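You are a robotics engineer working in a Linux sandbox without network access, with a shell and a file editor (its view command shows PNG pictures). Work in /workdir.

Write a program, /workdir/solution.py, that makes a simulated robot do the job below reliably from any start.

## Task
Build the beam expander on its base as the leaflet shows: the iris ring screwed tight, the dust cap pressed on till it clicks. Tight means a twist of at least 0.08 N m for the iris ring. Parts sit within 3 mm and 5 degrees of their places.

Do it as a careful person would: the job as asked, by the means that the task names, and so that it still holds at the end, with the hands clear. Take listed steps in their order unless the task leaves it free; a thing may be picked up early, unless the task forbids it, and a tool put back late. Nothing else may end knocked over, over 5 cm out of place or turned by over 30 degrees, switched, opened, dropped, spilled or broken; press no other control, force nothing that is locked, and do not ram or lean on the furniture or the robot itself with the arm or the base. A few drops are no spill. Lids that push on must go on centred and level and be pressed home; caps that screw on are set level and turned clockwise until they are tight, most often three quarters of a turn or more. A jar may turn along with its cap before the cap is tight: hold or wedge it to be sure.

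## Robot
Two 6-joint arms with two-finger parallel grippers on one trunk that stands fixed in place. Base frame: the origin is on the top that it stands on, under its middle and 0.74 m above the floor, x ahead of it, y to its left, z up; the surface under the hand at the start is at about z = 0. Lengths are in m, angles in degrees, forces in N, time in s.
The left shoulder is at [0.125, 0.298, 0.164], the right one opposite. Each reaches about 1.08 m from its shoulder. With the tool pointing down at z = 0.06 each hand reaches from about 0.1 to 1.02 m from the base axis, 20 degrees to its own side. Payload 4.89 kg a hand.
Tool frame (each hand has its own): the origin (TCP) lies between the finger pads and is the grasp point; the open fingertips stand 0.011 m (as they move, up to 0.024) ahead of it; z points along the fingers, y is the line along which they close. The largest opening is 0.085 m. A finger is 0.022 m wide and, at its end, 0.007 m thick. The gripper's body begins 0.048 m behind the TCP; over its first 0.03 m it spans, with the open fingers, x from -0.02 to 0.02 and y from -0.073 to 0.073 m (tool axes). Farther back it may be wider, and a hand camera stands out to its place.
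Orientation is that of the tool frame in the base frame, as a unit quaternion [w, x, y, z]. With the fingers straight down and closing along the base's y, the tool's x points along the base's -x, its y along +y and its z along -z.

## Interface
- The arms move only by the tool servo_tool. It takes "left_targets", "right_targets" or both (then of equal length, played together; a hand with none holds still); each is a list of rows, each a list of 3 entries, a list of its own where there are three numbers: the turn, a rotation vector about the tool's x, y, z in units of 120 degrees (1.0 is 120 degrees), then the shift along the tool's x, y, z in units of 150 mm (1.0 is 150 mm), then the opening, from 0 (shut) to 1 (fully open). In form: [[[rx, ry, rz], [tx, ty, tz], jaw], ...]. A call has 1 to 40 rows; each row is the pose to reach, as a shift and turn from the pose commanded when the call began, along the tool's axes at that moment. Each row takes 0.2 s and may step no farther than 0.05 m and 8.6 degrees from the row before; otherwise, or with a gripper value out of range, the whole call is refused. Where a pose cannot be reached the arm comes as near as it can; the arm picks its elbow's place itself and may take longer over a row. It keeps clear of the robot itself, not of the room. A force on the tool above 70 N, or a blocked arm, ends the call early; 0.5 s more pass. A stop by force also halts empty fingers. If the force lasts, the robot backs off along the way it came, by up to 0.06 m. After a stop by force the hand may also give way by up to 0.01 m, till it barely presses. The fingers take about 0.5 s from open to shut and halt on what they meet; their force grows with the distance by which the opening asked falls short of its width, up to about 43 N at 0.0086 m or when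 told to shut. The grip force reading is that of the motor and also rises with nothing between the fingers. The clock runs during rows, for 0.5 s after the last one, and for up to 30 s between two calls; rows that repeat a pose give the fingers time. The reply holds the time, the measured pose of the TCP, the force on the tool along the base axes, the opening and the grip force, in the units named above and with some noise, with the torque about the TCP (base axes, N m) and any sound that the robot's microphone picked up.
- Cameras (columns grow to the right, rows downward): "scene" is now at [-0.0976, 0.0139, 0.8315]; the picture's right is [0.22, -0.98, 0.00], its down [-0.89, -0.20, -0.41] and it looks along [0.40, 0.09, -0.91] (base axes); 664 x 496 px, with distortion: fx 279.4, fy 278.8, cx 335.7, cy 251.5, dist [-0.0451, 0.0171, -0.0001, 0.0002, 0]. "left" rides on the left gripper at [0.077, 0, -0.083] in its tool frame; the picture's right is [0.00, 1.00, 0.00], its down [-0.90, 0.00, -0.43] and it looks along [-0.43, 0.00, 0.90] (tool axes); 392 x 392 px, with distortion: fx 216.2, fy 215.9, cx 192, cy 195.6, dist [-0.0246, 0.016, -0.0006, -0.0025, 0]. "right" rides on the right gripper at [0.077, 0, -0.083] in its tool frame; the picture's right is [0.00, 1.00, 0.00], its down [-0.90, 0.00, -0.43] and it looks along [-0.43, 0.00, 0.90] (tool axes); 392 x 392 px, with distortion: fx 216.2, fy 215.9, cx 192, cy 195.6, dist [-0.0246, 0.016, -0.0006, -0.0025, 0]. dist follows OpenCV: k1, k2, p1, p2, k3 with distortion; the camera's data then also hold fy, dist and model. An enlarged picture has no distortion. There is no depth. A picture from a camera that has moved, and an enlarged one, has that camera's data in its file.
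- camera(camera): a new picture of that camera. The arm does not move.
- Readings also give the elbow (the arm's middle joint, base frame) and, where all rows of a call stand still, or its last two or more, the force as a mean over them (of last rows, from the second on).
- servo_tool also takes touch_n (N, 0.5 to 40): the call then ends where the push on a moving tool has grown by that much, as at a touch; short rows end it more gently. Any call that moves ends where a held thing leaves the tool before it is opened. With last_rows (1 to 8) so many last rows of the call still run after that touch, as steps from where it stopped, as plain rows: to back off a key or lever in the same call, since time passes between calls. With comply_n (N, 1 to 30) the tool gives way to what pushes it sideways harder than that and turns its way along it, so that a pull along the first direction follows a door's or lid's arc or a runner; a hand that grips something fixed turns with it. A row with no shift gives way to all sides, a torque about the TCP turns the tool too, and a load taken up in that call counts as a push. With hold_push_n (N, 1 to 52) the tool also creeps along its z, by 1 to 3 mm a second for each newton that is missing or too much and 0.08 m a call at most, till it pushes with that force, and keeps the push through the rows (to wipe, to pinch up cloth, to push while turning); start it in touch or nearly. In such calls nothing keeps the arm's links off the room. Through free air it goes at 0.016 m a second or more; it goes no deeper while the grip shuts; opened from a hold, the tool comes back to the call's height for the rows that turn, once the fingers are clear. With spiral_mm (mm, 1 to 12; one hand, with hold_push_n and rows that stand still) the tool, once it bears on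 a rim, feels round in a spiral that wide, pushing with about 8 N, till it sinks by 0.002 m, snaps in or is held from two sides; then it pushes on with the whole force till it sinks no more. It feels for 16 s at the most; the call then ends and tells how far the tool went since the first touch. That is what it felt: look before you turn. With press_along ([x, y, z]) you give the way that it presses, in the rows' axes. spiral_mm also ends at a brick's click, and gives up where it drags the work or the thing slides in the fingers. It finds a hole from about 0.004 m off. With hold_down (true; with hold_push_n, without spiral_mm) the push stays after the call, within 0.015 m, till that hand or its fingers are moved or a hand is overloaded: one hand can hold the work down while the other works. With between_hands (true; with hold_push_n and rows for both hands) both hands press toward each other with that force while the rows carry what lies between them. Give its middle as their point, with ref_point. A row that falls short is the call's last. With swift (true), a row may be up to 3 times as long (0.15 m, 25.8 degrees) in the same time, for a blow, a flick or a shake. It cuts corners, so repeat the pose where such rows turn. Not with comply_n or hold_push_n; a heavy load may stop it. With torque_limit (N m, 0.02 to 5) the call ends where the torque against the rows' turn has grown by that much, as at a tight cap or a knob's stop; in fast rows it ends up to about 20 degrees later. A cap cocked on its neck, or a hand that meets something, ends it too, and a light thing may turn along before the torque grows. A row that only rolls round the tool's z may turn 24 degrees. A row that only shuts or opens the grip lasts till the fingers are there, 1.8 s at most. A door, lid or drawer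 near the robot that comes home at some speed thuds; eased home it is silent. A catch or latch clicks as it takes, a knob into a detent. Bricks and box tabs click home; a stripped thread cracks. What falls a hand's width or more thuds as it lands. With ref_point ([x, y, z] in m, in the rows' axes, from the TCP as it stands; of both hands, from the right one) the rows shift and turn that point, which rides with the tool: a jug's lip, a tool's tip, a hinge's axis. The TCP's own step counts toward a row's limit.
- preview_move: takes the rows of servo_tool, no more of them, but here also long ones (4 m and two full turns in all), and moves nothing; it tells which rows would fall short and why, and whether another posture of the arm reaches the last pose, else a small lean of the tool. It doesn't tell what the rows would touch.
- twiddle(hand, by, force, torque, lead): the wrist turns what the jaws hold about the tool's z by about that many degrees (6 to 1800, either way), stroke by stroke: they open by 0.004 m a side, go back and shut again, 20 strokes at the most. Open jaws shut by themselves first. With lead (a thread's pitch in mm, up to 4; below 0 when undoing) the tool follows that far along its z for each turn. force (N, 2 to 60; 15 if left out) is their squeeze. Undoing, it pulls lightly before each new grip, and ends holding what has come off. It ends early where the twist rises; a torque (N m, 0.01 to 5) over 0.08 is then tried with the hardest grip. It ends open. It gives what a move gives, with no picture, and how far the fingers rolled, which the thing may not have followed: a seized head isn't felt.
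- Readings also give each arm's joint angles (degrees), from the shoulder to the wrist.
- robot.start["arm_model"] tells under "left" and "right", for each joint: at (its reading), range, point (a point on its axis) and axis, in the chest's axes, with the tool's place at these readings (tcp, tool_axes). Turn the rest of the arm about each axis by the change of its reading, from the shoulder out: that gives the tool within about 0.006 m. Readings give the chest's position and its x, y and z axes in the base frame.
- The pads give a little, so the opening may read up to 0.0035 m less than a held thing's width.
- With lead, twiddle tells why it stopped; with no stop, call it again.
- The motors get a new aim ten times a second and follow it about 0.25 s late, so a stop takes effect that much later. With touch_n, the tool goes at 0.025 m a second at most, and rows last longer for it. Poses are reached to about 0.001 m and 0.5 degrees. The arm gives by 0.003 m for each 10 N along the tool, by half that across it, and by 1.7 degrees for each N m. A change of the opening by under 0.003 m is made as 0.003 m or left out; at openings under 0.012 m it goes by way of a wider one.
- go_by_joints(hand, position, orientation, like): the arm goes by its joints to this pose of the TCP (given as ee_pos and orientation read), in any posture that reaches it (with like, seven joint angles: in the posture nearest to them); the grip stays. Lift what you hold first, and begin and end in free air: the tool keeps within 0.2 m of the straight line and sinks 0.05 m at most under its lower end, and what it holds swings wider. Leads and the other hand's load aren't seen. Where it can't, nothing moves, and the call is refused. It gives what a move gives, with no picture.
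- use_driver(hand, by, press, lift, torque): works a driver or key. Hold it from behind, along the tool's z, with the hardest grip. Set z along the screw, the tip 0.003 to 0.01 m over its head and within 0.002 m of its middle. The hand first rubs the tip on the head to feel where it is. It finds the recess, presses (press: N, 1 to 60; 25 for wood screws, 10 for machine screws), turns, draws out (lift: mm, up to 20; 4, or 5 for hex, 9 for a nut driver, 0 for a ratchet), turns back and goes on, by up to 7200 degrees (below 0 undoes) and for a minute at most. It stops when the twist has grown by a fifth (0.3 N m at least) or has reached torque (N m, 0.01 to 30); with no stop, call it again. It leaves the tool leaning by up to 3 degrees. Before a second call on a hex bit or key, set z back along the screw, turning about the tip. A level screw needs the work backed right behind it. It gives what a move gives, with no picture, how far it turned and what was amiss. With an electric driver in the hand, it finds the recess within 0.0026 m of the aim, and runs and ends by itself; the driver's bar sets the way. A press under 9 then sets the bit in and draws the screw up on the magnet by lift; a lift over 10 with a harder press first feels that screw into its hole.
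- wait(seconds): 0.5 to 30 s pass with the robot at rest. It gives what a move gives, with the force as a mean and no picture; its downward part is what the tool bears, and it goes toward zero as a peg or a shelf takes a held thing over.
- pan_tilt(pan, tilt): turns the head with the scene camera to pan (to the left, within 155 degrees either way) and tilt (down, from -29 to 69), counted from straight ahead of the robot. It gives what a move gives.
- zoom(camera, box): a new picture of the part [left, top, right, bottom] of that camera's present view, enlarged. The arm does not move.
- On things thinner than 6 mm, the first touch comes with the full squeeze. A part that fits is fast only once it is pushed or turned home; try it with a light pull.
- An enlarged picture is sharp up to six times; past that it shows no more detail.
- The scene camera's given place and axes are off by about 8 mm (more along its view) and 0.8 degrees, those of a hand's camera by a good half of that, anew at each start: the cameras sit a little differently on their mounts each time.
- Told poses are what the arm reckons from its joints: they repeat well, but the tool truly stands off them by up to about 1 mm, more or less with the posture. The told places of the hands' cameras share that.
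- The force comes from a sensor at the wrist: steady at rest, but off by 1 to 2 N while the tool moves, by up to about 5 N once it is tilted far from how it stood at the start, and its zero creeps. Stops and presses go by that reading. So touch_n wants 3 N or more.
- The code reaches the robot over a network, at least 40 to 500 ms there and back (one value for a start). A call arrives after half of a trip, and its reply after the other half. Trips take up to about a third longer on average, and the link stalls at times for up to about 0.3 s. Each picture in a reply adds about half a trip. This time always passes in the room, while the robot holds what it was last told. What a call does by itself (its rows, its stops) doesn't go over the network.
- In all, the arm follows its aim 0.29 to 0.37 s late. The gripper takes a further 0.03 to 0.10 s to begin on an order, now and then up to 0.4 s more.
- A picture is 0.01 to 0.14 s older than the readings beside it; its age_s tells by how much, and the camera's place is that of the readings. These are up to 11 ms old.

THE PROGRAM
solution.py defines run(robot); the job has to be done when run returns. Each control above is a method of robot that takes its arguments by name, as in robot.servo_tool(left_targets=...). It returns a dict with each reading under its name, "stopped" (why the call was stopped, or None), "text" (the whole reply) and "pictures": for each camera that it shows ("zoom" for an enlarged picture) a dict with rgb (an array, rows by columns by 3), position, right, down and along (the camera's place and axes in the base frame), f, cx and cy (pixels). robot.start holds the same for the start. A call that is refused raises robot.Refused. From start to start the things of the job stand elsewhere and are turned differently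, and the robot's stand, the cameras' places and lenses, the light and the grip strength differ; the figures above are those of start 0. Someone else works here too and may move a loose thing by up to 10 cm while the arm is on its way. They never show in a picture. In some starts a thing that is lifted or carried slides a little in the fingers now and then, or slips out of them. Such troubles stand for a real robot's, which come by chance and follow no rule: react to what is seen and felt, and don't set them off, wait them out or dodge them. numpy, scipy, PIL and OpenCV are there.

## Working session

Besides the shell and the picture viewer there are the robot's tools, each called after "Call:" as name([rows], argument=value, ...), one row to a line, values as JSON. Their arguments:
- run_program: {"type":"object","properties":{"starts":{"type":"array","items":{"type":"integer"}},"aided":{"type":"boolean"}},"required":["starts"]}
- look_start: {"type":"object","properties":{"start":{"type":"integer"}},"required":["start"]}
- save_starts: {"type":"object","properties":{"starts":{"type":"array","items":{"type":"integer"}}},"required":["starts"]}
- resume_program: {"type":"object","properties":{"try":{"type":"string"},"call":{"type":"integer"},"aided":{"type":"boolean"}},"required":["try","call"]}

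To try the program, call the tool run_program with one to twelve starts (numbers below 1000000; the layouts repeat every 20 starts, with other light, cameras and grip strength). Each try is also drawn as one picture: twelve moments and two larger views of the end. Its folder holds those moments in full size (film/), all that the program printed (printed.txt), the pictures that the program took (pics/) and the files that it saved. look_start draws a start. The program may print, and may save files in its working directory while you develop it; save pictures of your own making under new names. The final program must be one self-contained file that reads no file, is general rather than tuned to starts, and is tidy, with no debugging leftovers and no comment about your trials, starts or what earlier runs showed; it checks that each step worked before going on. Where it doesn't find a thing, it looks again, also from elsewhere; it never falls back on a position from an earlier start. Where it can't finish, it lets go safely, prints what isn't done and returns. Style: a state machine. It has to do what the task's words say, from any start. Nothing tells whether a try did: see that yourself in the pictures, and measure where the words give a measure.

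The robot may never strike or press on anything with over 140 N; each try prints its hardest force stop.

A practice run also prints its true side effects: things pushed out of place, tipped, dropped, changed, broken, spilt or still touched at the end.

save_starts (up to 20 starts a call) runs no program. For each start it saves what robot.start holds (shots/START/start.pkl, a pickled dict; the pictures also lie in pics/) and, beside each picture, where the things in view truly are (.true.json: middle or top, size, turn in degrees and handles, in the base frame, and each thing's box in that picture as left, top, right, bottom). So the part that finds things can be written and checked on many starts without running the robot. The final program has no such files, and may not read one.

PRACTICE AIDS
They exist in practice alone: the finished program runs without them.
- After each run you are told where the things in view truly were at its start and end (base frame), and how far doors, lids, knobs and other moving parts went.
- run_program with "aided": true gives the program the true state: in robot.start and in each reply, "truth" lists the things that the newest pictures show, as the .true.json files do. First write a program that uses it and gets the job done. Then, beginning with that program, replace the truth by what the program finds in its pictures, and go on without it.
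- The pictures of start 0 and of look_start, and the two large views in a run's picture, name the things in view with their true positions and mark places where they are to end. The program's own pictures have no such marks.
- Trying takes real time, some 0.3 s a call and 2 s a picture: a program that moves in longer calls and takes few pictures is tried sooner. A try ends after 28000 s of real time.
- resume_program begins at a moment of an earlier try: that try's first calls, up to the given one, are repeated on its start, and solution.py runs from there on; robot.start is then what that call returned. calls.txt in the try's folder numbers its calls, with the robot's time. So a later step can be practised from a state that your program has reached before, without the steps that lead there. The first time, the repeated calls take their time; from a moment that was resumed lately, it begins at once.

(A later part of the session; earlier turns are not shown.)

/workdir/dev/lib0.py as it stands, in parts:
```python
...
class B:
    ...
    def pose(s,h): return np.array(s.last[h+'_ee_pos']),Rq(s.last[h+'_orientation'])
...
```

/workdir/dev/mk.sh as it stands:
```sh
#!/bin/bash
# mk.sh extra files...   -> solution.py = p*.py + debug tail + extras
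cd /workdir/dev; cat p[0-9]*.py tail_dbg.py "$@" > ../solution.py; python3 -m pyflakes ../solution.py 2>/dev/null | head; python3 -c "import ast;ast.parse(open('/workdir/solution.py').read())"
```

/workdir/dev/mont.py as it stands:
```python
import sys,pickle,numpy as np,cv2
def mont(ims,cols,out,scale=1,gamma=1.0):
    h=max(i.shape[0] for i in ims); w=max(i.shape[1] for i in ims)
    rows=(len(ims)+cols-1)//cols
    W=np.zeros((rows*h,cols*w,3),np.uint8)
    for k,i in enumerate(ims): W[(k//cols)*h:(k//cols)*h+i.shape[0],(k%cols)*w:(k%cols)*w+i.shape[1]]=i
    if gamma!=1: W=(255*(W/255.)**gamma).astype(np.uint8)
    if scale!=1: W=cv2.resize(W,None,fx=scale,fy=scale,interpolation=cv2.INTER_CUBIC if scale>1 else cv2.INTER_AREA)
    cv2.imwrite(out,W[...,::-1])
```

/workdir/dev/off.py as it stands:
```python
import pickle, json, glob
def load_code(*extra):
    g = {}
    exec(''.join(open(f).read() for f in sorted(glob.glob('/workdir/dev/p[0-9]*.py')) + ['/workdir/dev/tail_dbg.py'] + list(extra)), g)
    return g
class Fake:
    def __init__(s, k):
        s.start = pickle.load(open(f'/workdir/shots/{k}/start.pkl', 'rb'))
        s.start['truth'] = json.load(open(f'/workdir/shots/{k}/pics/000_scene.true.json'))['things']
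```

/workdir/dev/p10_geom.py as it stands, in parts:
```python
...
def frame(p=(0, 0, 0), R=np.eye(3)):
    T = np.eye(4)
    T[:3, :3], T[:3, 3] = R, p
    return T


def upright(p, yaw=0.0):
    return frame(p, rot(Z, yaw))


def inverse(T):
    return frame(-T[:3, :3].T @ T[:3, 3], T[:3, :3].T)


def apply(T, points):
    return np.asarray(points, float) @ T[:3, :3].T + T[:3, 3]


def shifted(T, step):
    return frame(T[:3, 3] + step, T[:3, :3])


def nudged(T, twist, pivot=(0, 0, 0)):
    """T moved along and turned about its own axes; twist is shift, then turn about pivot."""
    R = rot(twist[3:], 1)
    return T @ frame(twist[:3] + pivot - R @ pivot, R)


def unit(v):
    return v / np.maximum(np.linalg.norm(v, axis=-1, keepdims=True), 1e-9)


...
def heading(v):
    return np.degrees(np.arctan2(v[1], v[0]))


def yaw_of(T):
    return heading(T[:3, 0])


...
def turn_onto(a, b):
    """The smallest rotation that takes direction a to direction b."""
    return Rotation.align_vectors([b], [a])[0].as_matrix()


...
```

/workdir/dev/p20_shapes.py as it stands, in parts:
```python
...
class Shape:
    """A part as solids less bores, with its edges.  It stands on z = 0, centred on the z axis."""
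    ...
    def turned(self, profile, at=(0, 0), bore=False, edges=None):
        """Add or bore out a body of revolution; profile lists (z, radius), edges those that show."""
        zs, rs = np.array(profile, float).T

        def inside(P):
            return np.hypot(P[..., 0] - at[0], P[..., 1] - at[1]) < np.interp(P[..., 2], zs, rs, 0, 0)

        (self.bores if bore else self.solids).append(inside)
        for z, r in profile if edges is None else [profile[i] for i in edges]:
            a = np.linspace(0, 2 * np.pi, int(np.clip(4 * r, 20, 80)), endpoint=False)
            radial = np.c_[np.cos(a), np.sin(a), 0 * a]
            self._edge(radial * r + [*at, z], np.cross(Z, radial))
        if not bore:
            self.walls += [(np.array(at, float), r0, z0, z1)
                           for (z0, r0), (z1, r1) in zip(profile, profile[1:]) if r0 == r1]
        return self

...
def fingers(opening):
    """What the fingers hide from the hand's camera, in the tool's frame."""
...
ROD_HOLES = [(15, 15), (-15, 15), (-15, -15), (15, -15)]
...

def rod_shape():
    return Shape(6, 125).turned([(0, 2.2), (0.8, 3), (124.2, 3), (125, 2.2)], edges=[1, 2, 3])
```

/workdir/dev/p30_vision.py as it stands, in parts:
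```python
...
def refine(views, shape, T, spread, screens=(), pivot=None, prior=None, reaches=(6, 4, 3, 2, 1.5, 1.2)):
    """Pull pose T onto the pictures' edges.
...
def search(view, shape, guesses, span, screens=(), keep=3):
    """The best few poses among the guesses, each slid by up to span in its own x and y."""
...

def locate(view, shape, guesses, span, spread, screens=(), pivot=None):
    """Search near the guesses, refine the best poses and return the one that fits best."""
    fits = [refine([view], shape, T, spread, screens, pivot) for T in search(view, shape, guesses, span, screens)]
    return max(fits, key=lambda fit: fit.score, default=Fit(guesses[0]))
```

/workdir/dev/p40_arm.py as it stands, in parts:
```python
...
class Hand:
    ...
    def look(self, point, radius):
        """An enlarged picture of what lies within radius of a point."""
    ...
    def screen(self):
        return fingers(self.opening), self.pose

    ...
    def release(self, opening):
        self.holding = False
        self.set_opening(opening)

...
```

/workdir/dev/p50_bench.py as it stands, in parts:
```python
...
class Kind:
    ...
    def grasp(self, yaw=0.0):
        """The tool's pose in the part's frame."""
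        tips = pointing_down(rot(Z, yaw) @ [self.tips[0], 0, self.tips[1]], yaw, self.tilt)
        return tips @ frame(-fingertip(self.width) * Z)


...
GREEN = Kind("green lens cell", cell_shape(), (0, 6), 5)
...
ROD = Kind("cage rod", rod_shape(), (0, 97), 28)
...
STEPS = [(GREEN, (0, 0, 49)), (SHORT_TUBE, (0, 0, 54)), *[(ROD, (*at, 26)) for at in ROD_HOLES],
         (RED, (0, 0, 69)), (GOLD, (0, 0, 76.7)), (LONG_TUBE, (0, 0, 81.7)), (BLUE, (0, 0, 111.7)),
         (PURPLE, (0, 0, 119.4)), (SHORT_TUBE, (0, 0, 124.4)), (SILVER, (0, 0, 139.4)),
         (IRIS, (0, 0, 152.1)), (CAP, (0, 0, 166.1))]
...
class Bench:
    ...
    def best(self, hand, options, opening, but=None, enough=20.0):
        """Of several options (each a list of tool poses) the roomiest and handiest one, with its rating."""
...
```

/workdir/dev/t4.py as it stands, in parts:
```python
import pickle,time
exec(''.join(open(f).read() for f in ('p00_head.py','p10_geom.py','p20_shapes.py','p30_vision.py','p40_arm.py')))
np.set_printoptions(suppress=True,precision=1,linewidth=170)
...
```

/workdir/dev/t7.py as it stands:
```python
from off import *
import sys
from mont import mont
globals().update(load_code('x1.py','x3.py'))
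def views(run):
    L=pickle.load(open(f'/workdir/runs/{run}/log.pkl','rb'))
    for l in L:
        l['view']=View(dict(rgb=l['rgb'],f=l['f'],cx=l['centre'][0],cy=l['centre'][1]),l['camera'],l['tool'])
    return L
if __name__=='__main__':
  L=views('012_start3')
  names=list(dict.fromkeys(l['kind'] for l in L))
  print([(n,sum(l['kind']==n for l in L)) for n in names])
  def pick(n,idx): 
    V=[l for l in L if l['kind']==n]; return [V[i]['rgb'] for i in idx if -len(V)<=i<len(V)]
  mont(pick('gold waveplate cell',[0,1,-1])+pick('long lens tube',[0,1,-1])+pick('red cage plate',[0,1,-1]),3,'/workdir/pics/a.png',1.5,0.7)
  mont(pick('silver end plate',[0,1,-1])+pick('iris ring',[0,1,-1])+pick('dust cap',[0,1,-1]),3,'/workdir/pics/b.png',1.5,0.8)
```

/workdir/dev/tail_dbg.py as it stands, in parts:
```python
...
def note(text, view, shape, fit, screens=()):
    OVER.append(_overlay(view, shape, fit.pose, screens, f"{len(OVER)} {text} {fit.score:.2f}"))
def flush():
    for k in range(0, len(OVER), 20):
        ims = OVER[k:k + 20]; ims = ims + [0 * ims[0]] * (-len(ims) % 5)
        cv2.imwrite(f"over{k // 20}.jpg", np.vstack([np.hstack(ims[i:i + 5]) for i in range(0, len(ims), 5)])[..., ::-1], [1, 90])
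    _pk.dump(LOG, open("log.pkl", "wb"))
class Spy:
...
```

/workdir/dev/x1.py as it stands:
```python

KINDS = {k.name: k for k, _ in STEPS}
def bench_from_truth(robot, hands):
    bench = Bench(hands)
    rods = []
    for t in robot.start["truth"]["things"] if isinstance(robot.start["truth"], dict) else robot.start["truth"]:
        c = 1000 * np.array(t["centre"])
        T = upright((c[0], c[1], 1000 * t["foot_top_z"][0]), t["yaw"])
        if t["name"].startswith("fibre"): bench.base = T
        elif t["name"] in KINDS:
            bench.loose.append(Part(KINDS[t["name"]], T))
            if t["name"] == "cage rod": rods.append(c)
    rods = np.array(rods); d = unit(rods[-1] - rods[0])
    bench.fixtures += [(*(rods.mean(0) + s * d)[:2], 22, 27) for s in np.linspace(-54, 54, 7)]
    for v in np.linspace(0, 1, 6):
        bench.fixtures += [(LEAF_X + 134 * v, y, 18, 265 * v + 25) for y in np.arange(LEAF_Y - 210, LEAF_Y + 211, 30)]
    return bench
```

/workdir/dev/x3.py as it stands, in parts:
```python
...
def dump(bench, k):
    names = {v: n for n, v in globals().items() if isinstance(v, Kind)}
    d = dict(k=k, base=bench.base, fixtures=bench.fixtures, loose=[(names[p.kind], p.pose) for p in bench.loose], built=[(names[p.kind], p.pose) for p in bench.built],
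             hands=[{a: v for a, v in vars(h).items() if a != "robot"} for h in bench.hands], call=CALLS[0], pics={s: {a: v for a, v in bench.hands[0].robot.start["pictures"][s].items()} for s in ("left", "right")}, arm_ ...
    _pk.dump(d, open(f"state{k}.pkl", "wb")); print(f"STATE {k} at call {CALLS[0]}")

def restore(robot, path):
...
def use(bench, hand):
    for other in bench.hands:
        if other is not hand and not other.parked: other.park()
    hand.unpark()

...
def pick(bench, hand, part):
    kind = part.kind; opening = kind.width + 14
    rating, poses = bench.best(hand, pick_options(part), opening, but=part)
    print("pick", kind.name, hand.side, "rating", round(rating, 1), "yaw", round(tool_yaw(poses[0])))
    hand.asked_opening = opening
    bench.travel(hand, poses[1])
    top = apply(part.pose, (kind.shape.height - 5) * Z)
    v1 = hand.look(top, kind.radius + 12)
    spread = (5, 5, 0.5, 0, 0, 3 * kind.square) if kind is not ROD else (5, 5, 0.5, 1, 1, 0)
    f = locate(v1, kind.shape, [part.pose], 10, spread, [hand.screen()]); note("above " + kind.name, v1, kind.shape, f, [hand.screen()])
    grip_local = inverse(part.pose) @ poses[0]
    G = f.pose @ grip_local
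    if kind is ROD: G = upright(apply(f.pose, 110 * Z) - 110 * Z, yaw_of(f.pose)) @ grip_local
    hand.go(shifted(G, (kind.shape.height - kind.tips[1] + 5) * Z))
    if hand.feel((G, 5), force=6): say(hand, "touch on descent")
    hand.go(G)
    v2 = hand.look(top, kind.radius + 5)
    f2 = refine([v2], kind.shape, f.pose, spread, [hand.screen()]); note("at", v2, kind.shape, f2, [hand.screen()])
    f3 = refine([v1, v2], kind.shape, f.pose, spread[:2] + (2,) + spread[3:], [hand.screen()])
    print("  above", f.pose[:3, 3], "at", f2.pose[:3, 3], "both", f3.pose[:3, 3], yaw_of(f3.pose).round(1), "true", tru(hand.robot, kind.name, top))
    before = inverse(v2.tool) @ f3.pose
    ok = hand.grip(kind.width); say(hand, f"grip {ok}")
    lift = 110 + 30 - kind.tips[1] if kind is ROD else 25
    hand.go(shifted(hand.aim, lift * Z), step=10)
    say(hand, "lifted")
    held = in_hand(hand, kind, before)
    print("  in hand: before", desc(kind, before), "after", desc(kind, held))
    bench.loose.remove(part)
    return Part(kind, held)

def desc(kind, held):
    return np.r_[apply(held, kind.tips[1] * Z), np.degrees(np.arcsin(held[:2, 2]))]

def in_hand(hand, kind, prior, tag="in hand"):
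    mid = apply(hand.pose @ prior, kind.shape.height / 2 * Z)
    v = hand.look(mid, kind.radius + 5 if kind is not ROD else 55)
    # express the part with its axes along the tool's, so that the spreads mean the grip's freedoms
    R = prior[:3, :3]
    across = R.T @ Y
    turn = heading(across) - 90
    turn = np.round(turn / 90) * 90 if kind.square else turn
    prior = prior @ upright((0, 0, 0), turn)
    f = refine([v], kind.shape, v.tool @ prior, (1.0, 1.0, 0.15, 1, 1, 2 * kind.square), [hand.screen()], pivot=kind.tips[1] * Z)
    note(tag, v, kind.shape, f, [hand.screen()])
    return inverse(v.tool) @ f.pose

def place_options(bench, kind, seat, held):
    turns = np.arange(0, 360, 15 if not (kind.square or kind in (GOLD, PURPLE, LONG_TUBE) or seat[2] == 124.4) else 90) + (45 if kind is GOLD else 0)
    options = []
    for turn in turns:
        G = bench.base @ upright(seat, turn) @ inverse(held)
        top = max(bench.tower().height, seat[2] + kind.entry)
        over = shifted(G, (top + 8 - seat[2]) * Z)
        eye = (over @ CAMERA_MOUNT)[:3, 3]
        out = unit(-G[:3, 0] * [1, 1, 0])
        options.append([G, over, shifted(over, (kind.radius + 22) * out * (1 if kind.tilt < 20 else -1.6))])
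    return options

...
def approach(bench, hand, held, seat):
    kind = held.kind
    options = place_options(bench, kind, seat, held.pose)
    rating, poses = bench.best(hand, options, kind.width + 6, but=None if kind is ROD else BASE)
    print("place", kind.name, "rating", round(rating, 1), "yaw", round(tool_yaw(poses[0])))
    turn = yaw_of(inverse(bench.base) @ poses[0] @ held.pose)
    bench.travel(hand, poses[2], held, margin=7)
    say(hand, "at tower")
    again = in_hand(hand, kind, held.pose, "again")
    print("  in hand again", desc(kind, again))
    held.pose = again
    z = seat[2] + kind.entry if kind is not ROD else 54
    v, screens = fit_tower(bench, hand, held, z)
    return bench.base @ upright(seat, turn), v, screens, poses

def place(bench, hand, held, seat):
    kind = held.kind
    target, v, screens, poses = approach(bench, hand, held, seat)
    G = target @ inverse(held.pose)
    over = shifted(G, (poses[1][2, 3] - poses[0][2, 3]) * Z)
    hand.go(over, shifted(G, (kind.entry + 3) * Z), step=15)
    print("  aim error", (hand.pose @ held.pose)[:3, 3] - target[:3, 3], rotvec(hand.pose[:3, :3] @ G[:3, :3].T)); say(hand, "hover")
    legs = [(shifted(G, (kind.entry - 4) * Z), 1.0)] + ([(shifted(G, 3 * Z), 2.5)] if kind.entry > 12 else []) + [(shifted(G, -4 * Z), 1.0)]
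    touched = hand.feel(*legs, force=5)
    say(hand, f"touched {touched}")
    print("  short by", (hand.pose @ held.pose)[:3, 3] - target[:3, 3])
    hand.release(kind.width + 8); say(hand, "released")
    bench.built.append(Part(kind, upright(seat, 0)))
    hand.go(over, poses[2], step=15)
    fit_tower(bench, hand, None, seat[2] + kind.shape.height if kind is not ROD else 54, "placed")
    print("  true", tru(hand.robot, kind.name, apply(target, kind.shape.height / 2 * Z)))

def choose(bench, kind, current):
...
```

View /workdir/pics/a.png

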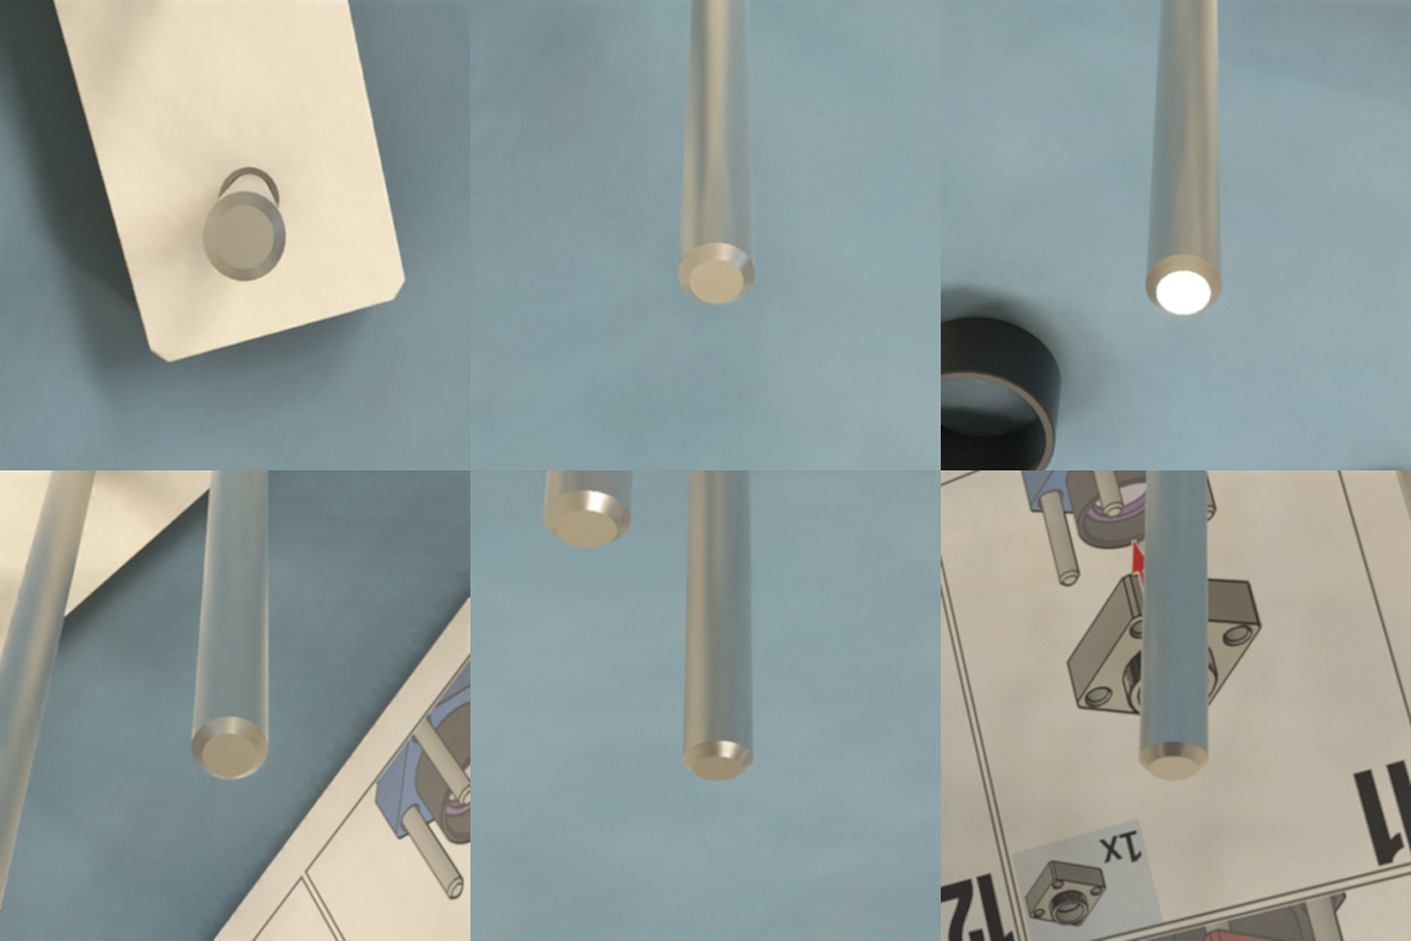

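```bash
cd /workdir/dev; python3 - <<'E'
s=open('p20_shapes.py').read()
a=s.index("def rod_shape")
s=s[:a]+'''def rod_shape(low=0.0, high=125.0):
    """A rod, or the stretch of it between two heights."""
    profile = [(z, r) for z, r in [(0, 2.1), (0.9, 3), (124.1, 3), (125, 2.1)] if low <= z <= high]
    profile = [(low, 3)] * (low > 0) + profile + [(high, 3)] * (high < 125)
    return Shape(6, high).turned(profile, edges=[i for i, (z, _) in enumerate(profile) if z in (0.9, 124.1, 125)])


ROD_FOOT, ROD_HEAD = rod_shape(high=8), rod_shape(low=117)
'''
s=s.replace("int(np.clip(4 * r, 20, 80))","int(np.clip(4 * r, 28, 80))")
open('p20_shapes.py','w').write(s)
s=open('p30_vision.py').read()
s=s.replace('''def locate(view, shape, guesses, span, spread, screens=(), pivot=None):
    """Search near the guesses, refine the best poses and return the one that fits best."""
    fits = [refine([view], shape, T, spread, screens, pivot) for T in search(view, shape, guesses, span, screens)]''','''def locate(view, shape, guesses, span, spread, screens=(), pivot=None, prior=None):
    """Search near the guesses, refine the best poses and return the one that fits best."""
    fits = [refine([view], shape, T, spread, screens, pivot, prior)
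            for T in search(view, shape, guesses, span, screens)]''')
open('p30_vision.py','w').write(s)

s=open('x3.py').read()
s=s.replace('''    spread = (5, 5, 0.5, 0, 0, 3 * kind.square) if kind is not ROD else (5, 5, 0.5, 1, 1, 0)
    f = locate(v1, kind.shape, [part.pose], 10, spread, [hand.screen()]); note("above " + kind.name, v1, kind.shape, f, [hand.screen()])''','''    spread = (5, 5, 0.5, 0, 0, 3 * kind.square)
    shape = ROD_HEAD if kind is ROD else kind.shape
    f = locate(v1, shape, [part.pose], 10, spread, [hand.screen()]); note("above " + kind.name, v1, shape, f, [hand.screen()])''')
s=s.replace('''    if kind is ROD: G = upright(apply(f.pose, 110 * Z) - 110 * Z, yaw_of(f.pose)) @ grip_local\n''','')
s=s.replace('''v2 = hand.look(top, kind.radius + 5)
    f2 = refine([v2], kind.shape, f.pose, spread, [hand.screen()]); note("at", v2, kind.shape, f2, [hand.screen()])
    f3 = refine([v1, v2], kind.shape,''','''v2 = hand.look(top, max(kind.radius, kind.shape.height * .7 * (kind is not ROD)) + 6)
    f2 = refine([v2], shape, f.pose, spread, [hand.screen()]); note("at", v2, shape, f2, [hand.screen()])
    f3 = refine([v1, v2], shape,''')
a=s.index("def in_hand"); b=s.index("def place_options")
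s=s[:a]+'''def in_hand(hand, kind, prior, tag="in hand"):
    turn = heading(prior[:3, :3].T @ Y) - 90
    turn = np.round(turn / 90) * 90 if kind.square else turn
    prior = prior @ upright((0, 0, 0), turn)
    scr = [hand.screen()]
    if kind is ROD:
        v = hand.look(apply(hand.pose @ prior, 122 * Z), 14)
        P = v.tool @ prior
        head = locate(v, ROD_HEAD, [P], 8, (0.3, 1, 3, 0, 0, 0), scr, prior=P); note(tag + " head", v, ROD_HEAD, head, scr)
        if tag == "in hand": return inverse(v.tool) @ head.pose
        v2 = hand.look(apply(head.pose, 2 * Z), 15)
        foot = locate(v2, ROD_FOOT, [head.pose], 8, (5, 5, 0, 0, 0, 0), scr); note(tag + " foot", v2, ROD_FOOT, foot, scr)
        axis = unit(apply(head.pose, 125 * Z) - foot.pose[:3, 3])
        return inverse(v.tool) @ frame(foot.pose[:3, 3], turn_onto(P[:3, 2], axis) @ P[:3, :3])
    mid = apply(hand.pose @ prior, kind.shape.height / 2 * Z)
    v = hand.look(mid, max(kind.radius, kind.shape.height * .7) + 8)
    P = v.tool @ prior
    f = locate(v, kind.shape, [P], 6, (1.0, 1.0, 2, 2, 4, 2 * kind.square), scr, pivot=kind.tips[1] * Z, prior=P)
    note(tag, v, kind.shape, f, scr)
    return inverse(v.tool) @ f.pose

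'''+s[b:]
s=s.replace('''    hand.release(kind.width + 8)''','''    assert (hand.pose @ held.pose)[2, 3] - target[2, 3] < 2.2, "not home"
    hand.release(kind.width + 8)''')
open('x3.py','w').write(s)
E
cat > x4.py <<'E'
def run(robot):
    robot = Spy(robot)
    bench, k0 = restore(robot, "/workdir/runs/010_start3/state0.pkl")
    try:
        current = next(h for h in bench.hands if not h.parked)
        for k in range(k0, 6):
            kind, seat = STEPS[k]
            current, part = choose(bench, kind, current)
            use(bench, current)
            held = pick(bench, current, part)
            place(bench, current, held, seat)
            dump(bench, k + 1)
    finally:
        flush()
E
./mk.sh x1.py x3.py x4.py
```

```text
(no output)
```

Call:
resume_program(try="010_start3", call=49, aided=true)

```text
start 3: the program ran to its end; ended at 269 s after 106 calls; force stops 0; side effects: none; picture: runs/013_start3/film.png
truly, at the start (base frame, m): fibre port base middle [0.277, -0.005, 0.027], turned 106.0 degrees; cage rod middle [0.373, 0.2, 0.067], turned -102.0 degrees; cage rod middle [0.365, 0.167, 0.067], turned -102.0 degrees; cage rod middle [0.358, 0.133, 0.067], turned -102.0 degrees; cage rod middle [0.351, 0.1, 0.067], turned -102.0 degrees; green lens cell middle [0.169, 0.078, 0.007], turned 119.0 degrees; short lens tube middle [0.248, 0.233, 0.008], turned -56.0 degrees; red cage plate middle [0.204, 0.139, 0.006], turned -7.0 degrees; gold waveplate cell middle [0.161, -0.072, 0.007], turned -58.0 degrees; long lens tube middle [0.402, -0.082, 0.015], turned -102.0 degrees; blue cage plate middle [0.27, -0.318, 0.006], turned -37.0 degrees; purple lens cell middle [0.189, -0.242, 0.007], turned -55.0 degrees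; short lens tube middle [0.139, -0.122, 0.008], turned 84.0 degrees; silver end plate middle [0.393, 0.001, 0.01], turned -148.0 degrees; iris ring middle [0.347, -0.162, 0.011], turned 109.0 degrees; dust cap middle [0.292, -0.166, 0.007], turned -177.0 degrees
truly, at the end (base frame, m): fibre port base middle [0.277, -0.005, 0.027], turned 106.0 degrees; cage rod middle [0.196, -0.044, 0.017], turned 129.0 degrees; cage rod middle [0.267, -0.024, 0.089], turned -73.0 degrees; cage rod middle [0.296, -0.015, 0.089], turned -164.0 degrees; cage rod middle [0.287, 0.013, 0.089], turned -88.0 degrees; green lens cell middle [0.278, -0.005, 0.056], turned 106.0 degrees; short lens tube middle [0.278, -0.005, 0.062], turned -74.0 degrees; red cage plate middle [0.204, 0.139, 0.006], turned -7.0 degrees; gold waveplate cell middle [0.16, -0.072, 0.007], turned -58.0 degrees; long lens tube middle [0.402, -0.082, 0.015], turned -102.0 degrees; blue cage plate middle [0.27, -0.318, 0.006], turned -37.0 degrees; purple lens cell middle [0.189, -0.242, 0.007], turned -55.0 degrees; short lens tube middle [0.139, -0.122, 0.008], turned 84.0 degrees; silver end plate middle [0.393, 0.001, 0.01], turned -148.0 degrees; iris ring middle [0.347, -0.162, 0.011], turned 109.0 degrees; dust cap middle [0.292, -0.166, 0.007], turned -177.0 degrees
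.089], -73.0, 0, [0.026, 0.151])
STATE 4 at call 119
pick cage rod right rating 19.5 yaw 78
  above [358.14 133.38   4.  ] at [358.16 133.67   4.03] both [358.09 133.28   4.4 ] -102.0 true ([0.358, 0.133, 0.067], -102.0, 0, [0.004, 0.129])
[126 t220] grip True: p [357.9 133.9 125.8] F [-0.2  0.1  0.5] M [-0.01 -0.05  0.03] w 6.1 
[127 t222] lifted: p [357.8 133.7 169.4] F [-0.1  0.4 -0.6] M [-0.04 -0.04  0.01] w 6.1 
  in hand: before [ 0.69 -0.33 24.4  -0.29  0.04] after [ 0.7   0.1  24.37 -0.29  0.04]
place cage rod rating 17.1 yaw 16
[129 t227] at tower: p [320.4  -8.7 280. ] F [ 0.1  0.6 -0.1] M [-0.08  0.01  0.02] w 6.1 
  in hand again [ 0.69  0.09 24.35 -0.22 -0.01]
  tower moved [ 0.14 -0.13  0.18] 0.05 score 0.73
  aim error [ 0.51  0.07 30.53] [0.09 0.   0.01]
[133 t230] hover: p [297.2 -15.7 177.7] F [0.3 0.5 0.3] M [-0.07  0.04  0.02] w 6.1 
[134 t235] touched True: p [296.8 -15.3 147.7] F [0.  0.1 1. ] M [-0.02 -0.08  0.03] w 6.1 stopped in row 22 (right hand): the force on the tool changed by as mu
  short by [0.38 0.26 0.53]
[135 t237] released: p [296.8 -15.3 147.6] F [-0.1  0.4  0.5] M [-0.05 -0.03  0.04] w 14.1 
  tower moved [ 0.16 -0.07 -0.05] -0.01 score 0.72
  true ([0.296, -0.015, 0.089], -164.0, 0, [0.026, 0.151])
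STATE 5 at call 137
pick cage rod right rating 20.0 yaw 48
  above [351.08 100.14   4.03] at [350.93 100.4    4.05] both [350.92 100.23   4.17] -102.0 true ([0.351, 0.1, 0.067], -102.0, 0, [0.004, 0.129])
[144 t250] grip True: p [350.8 100.3 125.6] F [-0.2  0.4  0.3] M [-0.08 -0.07  0.04] w 6.1 
[145 t252] lifted: p [350.7  99.7 168.7] F [ 0.4  0.8 -0.1] M [-0.12  0.05  0.02] w 6.1 
  in hand: before [-0.17 -0.35 24.33  0.18  0.35] after [-0.15 -0.05 24.34  0.18  0.35]
place cage rod rating 7.8 yaw 61
[147 t255] at tower: p [299.9  34.5 279.4] F [ 0.   0.9 -0.6] M [-0.12  0.    0.02] w 6.1 
  in hand again [-0.12  0.11 24.3   0.18 -0.02]
  tower moved [-0.53  0.12  0.01] 0.01 score 0.73
  aim error [-0.24 -0.12 31.52] [-0.01  0.23  0.01]
[151 t258] hover: p [287.6  13.  178.6] F [-0.5  0.3  0. ] M [-0.04 -0.11  0.02] w 6.1 
[152 t264] touched True: p [288.   13.7 147.6] F [0.2 0.2 0.9] M [-0.03  0.02  0.03] w 6.1 stopped in row 23 (right hand): the force on the tool changed by as mu
  short by [0.16 0.58 0.52]
[153 t265] released: p [288.   13.7 147.6] F [ 0.3  0.2 -0.1] M [-0.03  0.04  0.03] w 14.1 
  tower moved [0.13 0.18 0.15] 0.03 score 0.72
  true ([0.287, 0.013, 0.089], -88.0, 0, [0.026, 0.151])
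STATE 6 at call 155
```

```bash
cd /workdir; head -62 runs/013_start3/printed.txt | cut -c1-200
```

```text
pick green lens cell right rating 19.9 yaw 59
  above [168.52  77.55  -0.16] at [168.3   77.35   0.25] both [168.46  77.54  -0.03] 119.0 true ([0.169, 0.078, 0.007], 119.0, 0, [0.0, 0.014])
[56 t117] grip True: p [168.2  77.2  30.3] F [0.1 0.6 0.6] M [-0.08  0.    0.01] w 25.3 
[57 t118] lifted: p [168.5  77.7  55.3] F [0.1 0.5 0.2] M [-0.07  0.    0.01] w 25.3 
  in hand: before [-0.43 -0.03 24.33  0.02 -0.05] after [-0.34  0.1  24.22  0.47 -0.18]
place green lens cell rating 20.0 yaw 46
[59 t121] at tower: p [300.9  19.6  91.8] F [0.5 0.  0.1] M [-0.01  0.06  0.01] w 25.3 
  in hand again [-0.43  0.1  24.38  0.32 -0.2 ]
  tower moved [-0.01 -0.02  0.09] 0.05 score 0.89
  aim error [-0.04  0.    7.76] [-0.19  0.06  0.03]
[62 t124] hover: p [277.1  -5.7  87. ] F [0.5 0.1 0.3] M [0.   0.07 0.02] w 25.3 
[63 t126] touched True: p [277.4  -5.6  79.1] F [0.5 0.6 0.8] M [-0.07  0.02  0.  ] w 25.3 stopped in row 11 (right hand): the force on the tool changed by as mu
  short by [ 0.26  0.1  -0.14]
[64 t127] released: p [277.4  -5.6  79.1] F [0.5 0.7 0.5] M [-0.1   0.05  0.02] w 34.0 
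  tower moved [-0.09  0.13 -0.01] -0.03 score 0.88
  true ([0.278, -0.005, 0.056], 106.0, 0, [0.049, 0.063])
STATE 1 at call 66
pick short lens tube right rating 20.0 yaw 64
  above [248.42 233.26   0.23] at [248.14 233.54   0.31] both [248.21 233.32   0.5 ] -56.0 true ([0.248, 0.233, 0.008], -56.0, 0, [0.0, 0.015])
[73 t139] grip True: p [248.7 233.8  29.4] F [0.4 0.3 0.5] M [-0.04  0.04  0.02] w 30.0 
[74 t140] lifted: p [248.7 233.1  54.3] F [ 0.3  0.5 -0.6] M [-0.07  0.04  0.01] w 30.0 
  in hand: before [ 0.77  0.27 23.89 -0.29 -0.09] after [ 0.51  0.1  24.15 -0.05  0.06]
place short lens tube rating 20.0 yaw 46
[76 t144] at tower: p [302.8  21.  101. ] F [ 0.3  0.5 -0.1] M [-0.08  0.03  0.01] w 30.0 
  in hand again [ 0.46  0.08 24.2   0.02 -0.03]
  tower moved [ 0.14 -0.27  0.14] 0.0 score 0.88
  aim error [-0.29  0.   12.51] [ 0.16  0.31 -0.15]
[79 t146] hover: p [277.6  -5.5  95.7] F [0.4 0.7 0.3] M [-0.1   0.04  0.03] w 30.0 
[80 t150] touched True: p [277.8  -5.3  83.1] F [0.4 0.8 0.6] M [-0.1   0.04  0.03] w 30.0 stopped in row 16 (right hand): the force on the tool changed by as mu
  short by [ 0.18  0.19 -0.1 ]
[81 t151] released: p [277.8  -5.3  83.1] F [0.2 0.7 0.4] M [-0.09  0.03  0.02] w 38.4 
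  tower moved [ 0.09  0.19 -0.  ] 0.0 score 0.86
  true ([0.278, -0.005, 0.062], -74.0, 0, [0.054, 0.069])
STATE 2 at call 83
pick cage rod right rating 19.6 yaw 78
  above [372.34 199.95   4.02] at [372.4  199.98   4.11] both [372.37 199.9    4.19] -102.0 true ([0.373, 0.2, 0.067], -102.0, 0, [0.004, 0.129])
[90 t163] grip True: p [372.1 200.  125.6] F [0.7 0.3 0. ] M [-0.07 -0.03  0.02] w 6.1 
[91 t165] lifted: p [372.2 200.1 167.7] F [0.4 0.5 0. ] M [-0.07  0.04  0.01] w 6.1 
  in hand: before [-0.03 -0.47 24.3   0.11  0.22] after [-4.96 -4.91 24.28  0.11  0.22]
place cage rod rating 20.0 yaw 46
[93 t169] at tower: p [269.2  22.4 198.1] F [0.4 0.4 0.1] M [-0.05  0.04  0.02] w 6.1 
  in hand again [-3.65 -3.77 24.47 -2.54 -2.09]
  tower moved [-0.03  0.14 -0.08] -0.05 score 0.84
  aim error [ 0.99  0.62 35.48] [ 0.22 -0.21  0.16]
[97 t172] hover: p [252.7   4.7 182.5] F [-0.7  0.1 10.7] M [-0.15  0.    0.01] w 5.5 
[98 t177] touched False: p [252.5   4.2 148.7] F [ 0.4 -0.5 13.8] M [-0.25 -0.07 -0.01] w 5.5 
  short by [ 1.1  -0.01  1.7 ]
[99 t179] released: p [252.4   4.  148.7] F [-0.1  0.7  0.4] M [-0.12 -0.03  0.01] w 14.1 
  tower moved [-0.12  0.14  0.08] -0.04 score 0.75
  true ([0.196, -0.044, 0.017], 129.0, 90, [0.013, 0.021])
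STATE 3 at call 101
pick cage rod right rating 19.5 yaw 78
  above [365.15 166.47   4.01] at [364.96 166.89   4.08] both [364.88 166.38   4.57] -102.0 true ([0.365, 0.167, 0.067], -102.0, 0, [0.004, 0.129])
[108 t191] grip True: p [365.3 166.2 125.8] F [ 0.5  0.6 -0.1] M [-0.08  0.07  0.03] w 6.1 
[109 t193] lifted: p [365.1 166.7 168.4] F [0.2 0.2 0. ] M [-0.04  0.03  0.01] w 6.1 
  in hand: before [-0.02  0.39 24.23  0.07  0.09] after [-0.    0.02 24.24  0.07  0.09]
place cage rod rating 16.0 yaw -254
[111 t197] at tower: p [260.8   0.7 280.2] F [ 0.3  0.1 -0.1] M [0.   0.04 0.02] w 6.1 
  in hand again [-0.01  0.09 24.19  0.17 -0.03]
  tower moved [-0.02 -0.24 -0.24] -0.04 score 0.75
  aim error [ 0.07 -0.17 31.05] [-0.23 -0.06 -0.07]
[115 t200] hover: p [267.1 -23.7 178. ] F [-0.1  0.5  0.9] M [-0.08 -0.02  0.03] w 6.1 
```

View /workdir/runs/013_start3/over0.jpg

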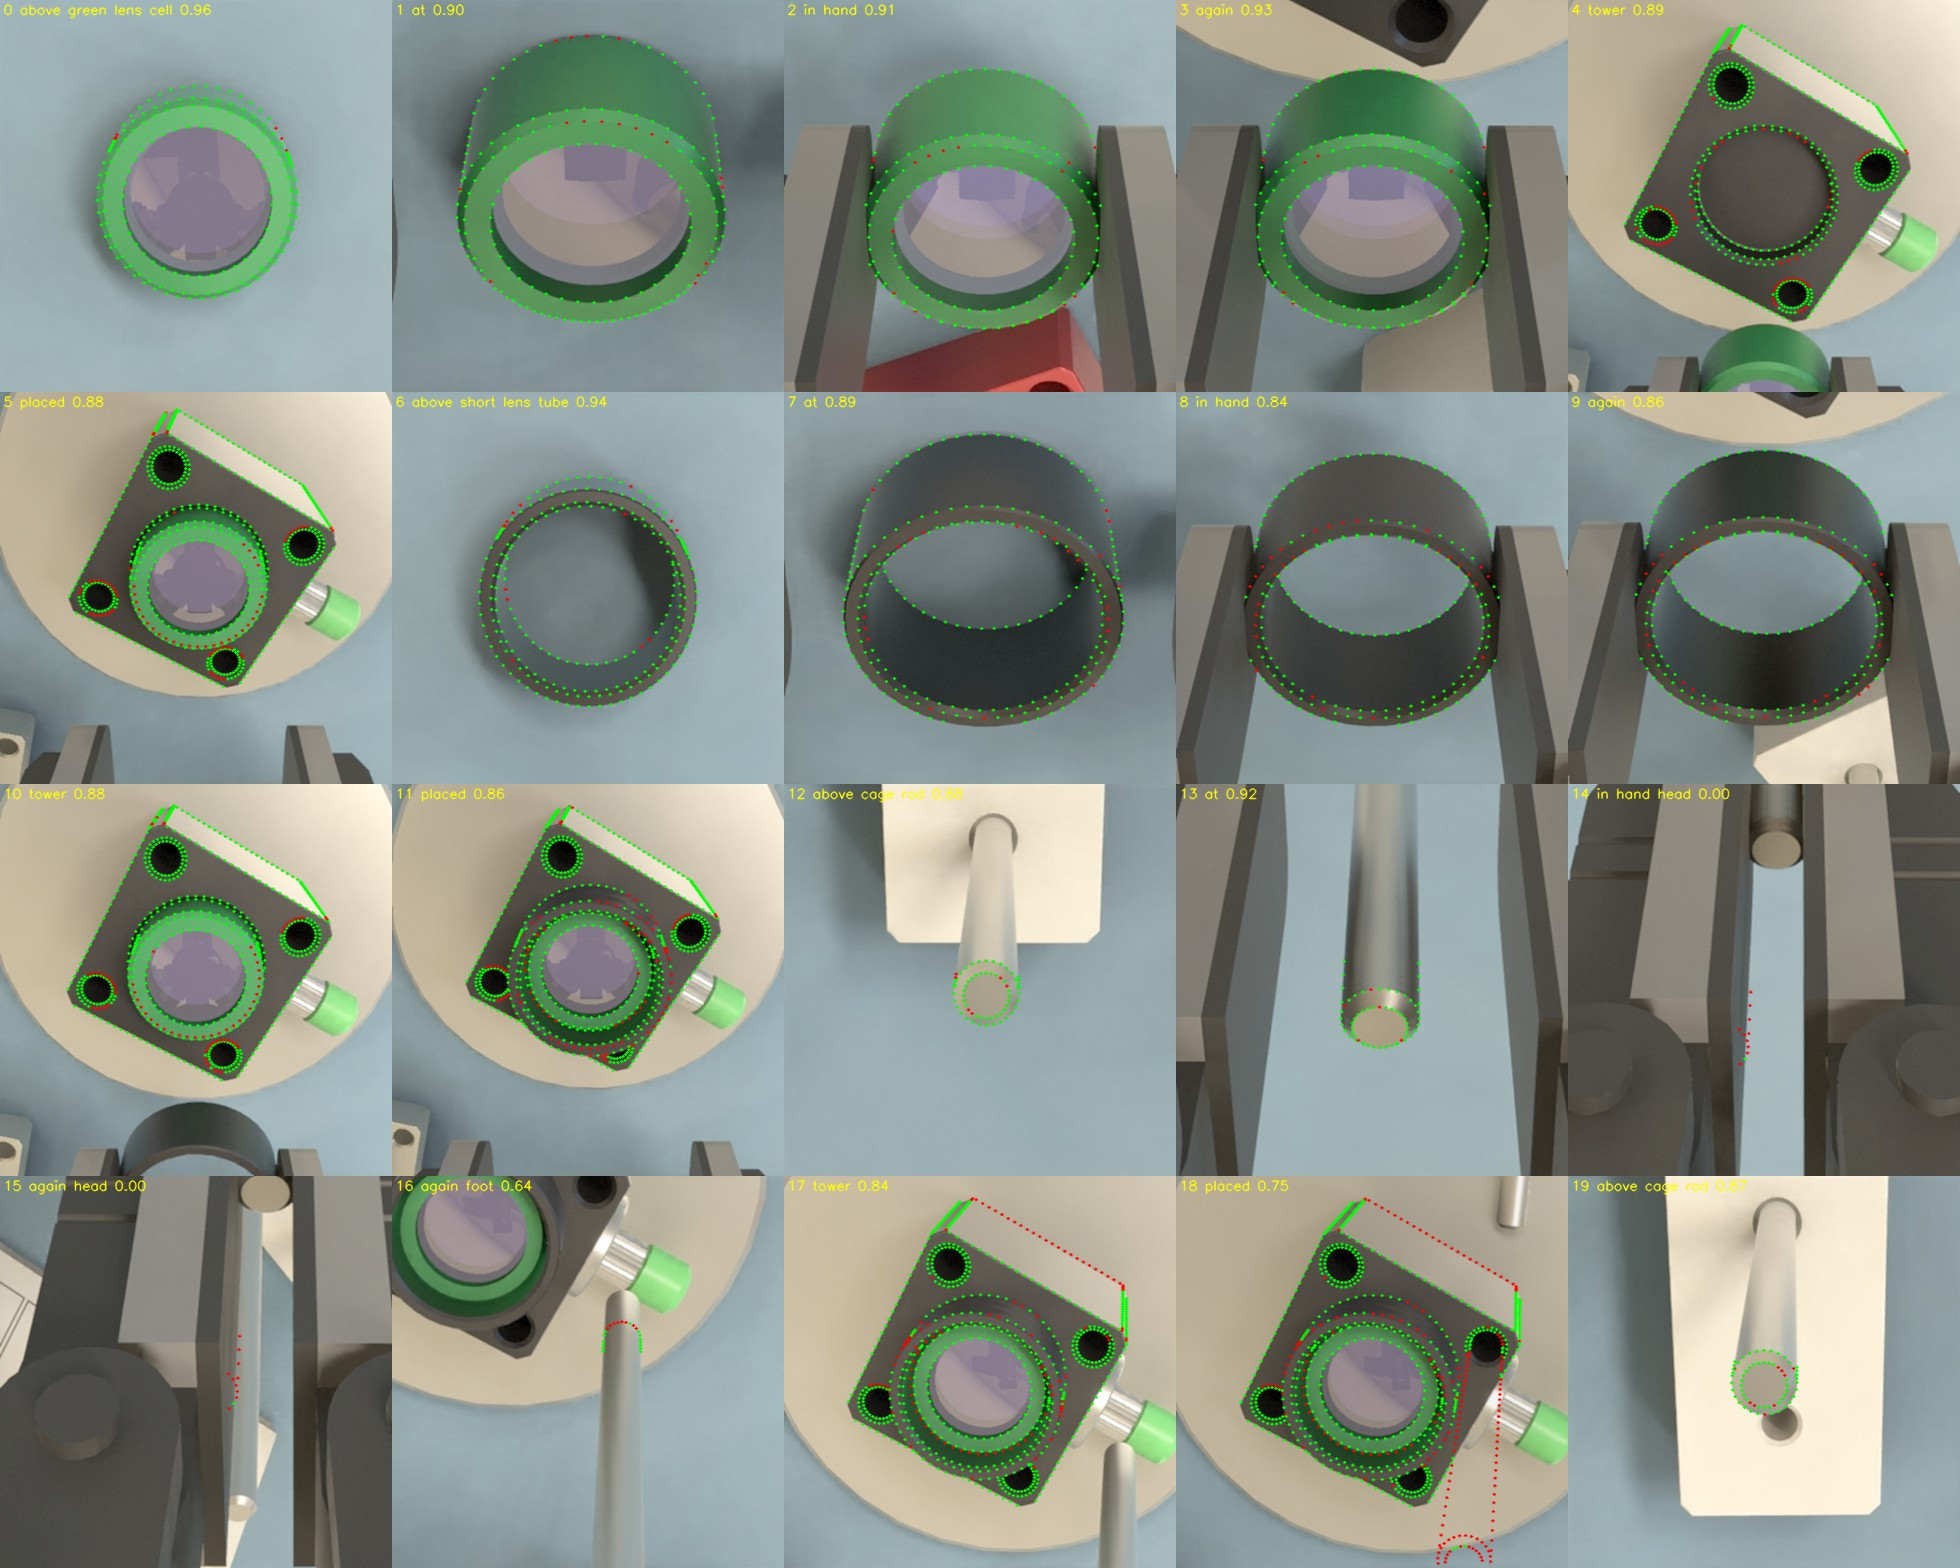

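```bash
cd /workdir/dev; cat > t10.py <<'E'
from t7 import *
L=views('013_start3')
for i in (14,15):
    v=L[i]['view']; scr=[(fingers(6.1),v.tool)]
    P=v.tool@inverse(ROD.grasp(0))
    f=locate(v,ROD_HEAD,[nudged(P,np.r_[0,0,-s,0,0,0]) for s in np.arange(0,34,2)],1,(3,1,3,0,0,0),scr)
    print(f.score,apply(inverse(v.tool)@f.pose,125*Z),apply(inverse(ROD.grasp(0)),125*Z))
v=L[16]['view']
f2=locate(v,rod_shape(high=3),[f.pose],10,(5,5,0,0,0,0)); print(f2.score,(inverse(v.tool)@f2.pose)[:3,3])
L=views('010_start3')
L=L[20:]
for i in (2,3):
    v=L[i]['view']; P=v.tool@inverse(GREEN.grasp(0))
    f=locate(v,GREEN.shape,[P],6,(3,1,3,3,5,0),[(fingers(25),v.tool)])
    print(f.score,desc(GREEN,inverse(v.tool)@f.pose))
E
python3 t10.py
```

```text
0.7728494029314948 [ 0.1   0.14 14.16] [ 0.    0.   -3.55]
0.8605589274842704 [ 1.04  0.15 13.1 ] [ 0.    0.   -3.55]
0.960770939258288 [  0.24  -0.27 138.1 ]
0.8857888436016367 [-0.37  0.08 23.7   0.4  -0.21]
0.8794192430706346 [-0.49  0.12 26.58  0.4  -0.11]
```

```bash
cd /workdir/dev; python3 - <<'E'
s=open('p20_shapes.py').read()
s=s.replace("rod_shape(high=8), rod_shape(low=117)","rod_shape(high=4), rod_shape(low=119)")
open('p20_shapes.py','w').write(s)
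s=open('x3.py').read()
s=s.replace('''        v = hand.look(apply(hand.pose @ prior, 122 * Z), 14)
        P = v.tool @ prior
        head = locate(v, ROD_HEAD, [P], 8, (0.3, 1, 3, 0, 0, 0), scr, prior=P)''','''        v = hand.look(apply(hand.pose @ prior, 112 * Z), 18)
        P = v.tool @ prior
        head = locate(v, ROD_HEAD, [shifted(P, -s * Z) for s in np.arange(0, 28, 1.5)], 0.5, (0.2, 1, 10, 0, 0, 0), scr, prior=P)''')
s=s.replace('''    f = locate(v, kind.shape, [P], 6, (1.0, 1.0, 2, 2, 4, 2 * kind.square)''','''    f = locate(v, kind.shape, [shifted(P, -s * Z) for s in np.arange(0, 10, 1.5)], 1.5, (0.5, 1.0, 5, 2, 4, 2 * kind.square)''')
s=s.replace('''    return bench.base @ upright(seat, turn), v, screens, poses''','''    target = bench.base @ upright(seat, turn)
    if kind.square:
        tips = []
        for at in ROD_HOLES:
            P = bench.base @ upright((*at, 26))
            f = locate(v, ROD_HEAD, [P], 2, (2, 2, 0.2, 0, 0, 0), screens)
            tips.append(np.r_[apply(inverse(bench.base), f.pose[:3, 3]) - (*at, 26), f.score])
        print("  rod tips off", np.array(tips).ravel())
    return target, v, screens, poses''')
open('x3.py','w').write(s)
E
cat > x4.py <<'E'
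def run(robot):
    robot = Spy(robot)
    bench, k0 = restore(robot, "/workdir/runs/013_start3/state2.pkl")
    try:
        current = next(h for h in bench.hands if not h.parked)
        for k in range(k0, 7):
            kind, seat = STEPS[k]
            current, part = choose(bench, kind, current)
            use(bench, current)
            held = pick(bench, current, part)
            place(bench, current, held, seat)
            dump(bench, k + 1)
    finally:
        flush()
E
./mk.sh x1.py x3.py x4.py
```

```text
(no output)
```

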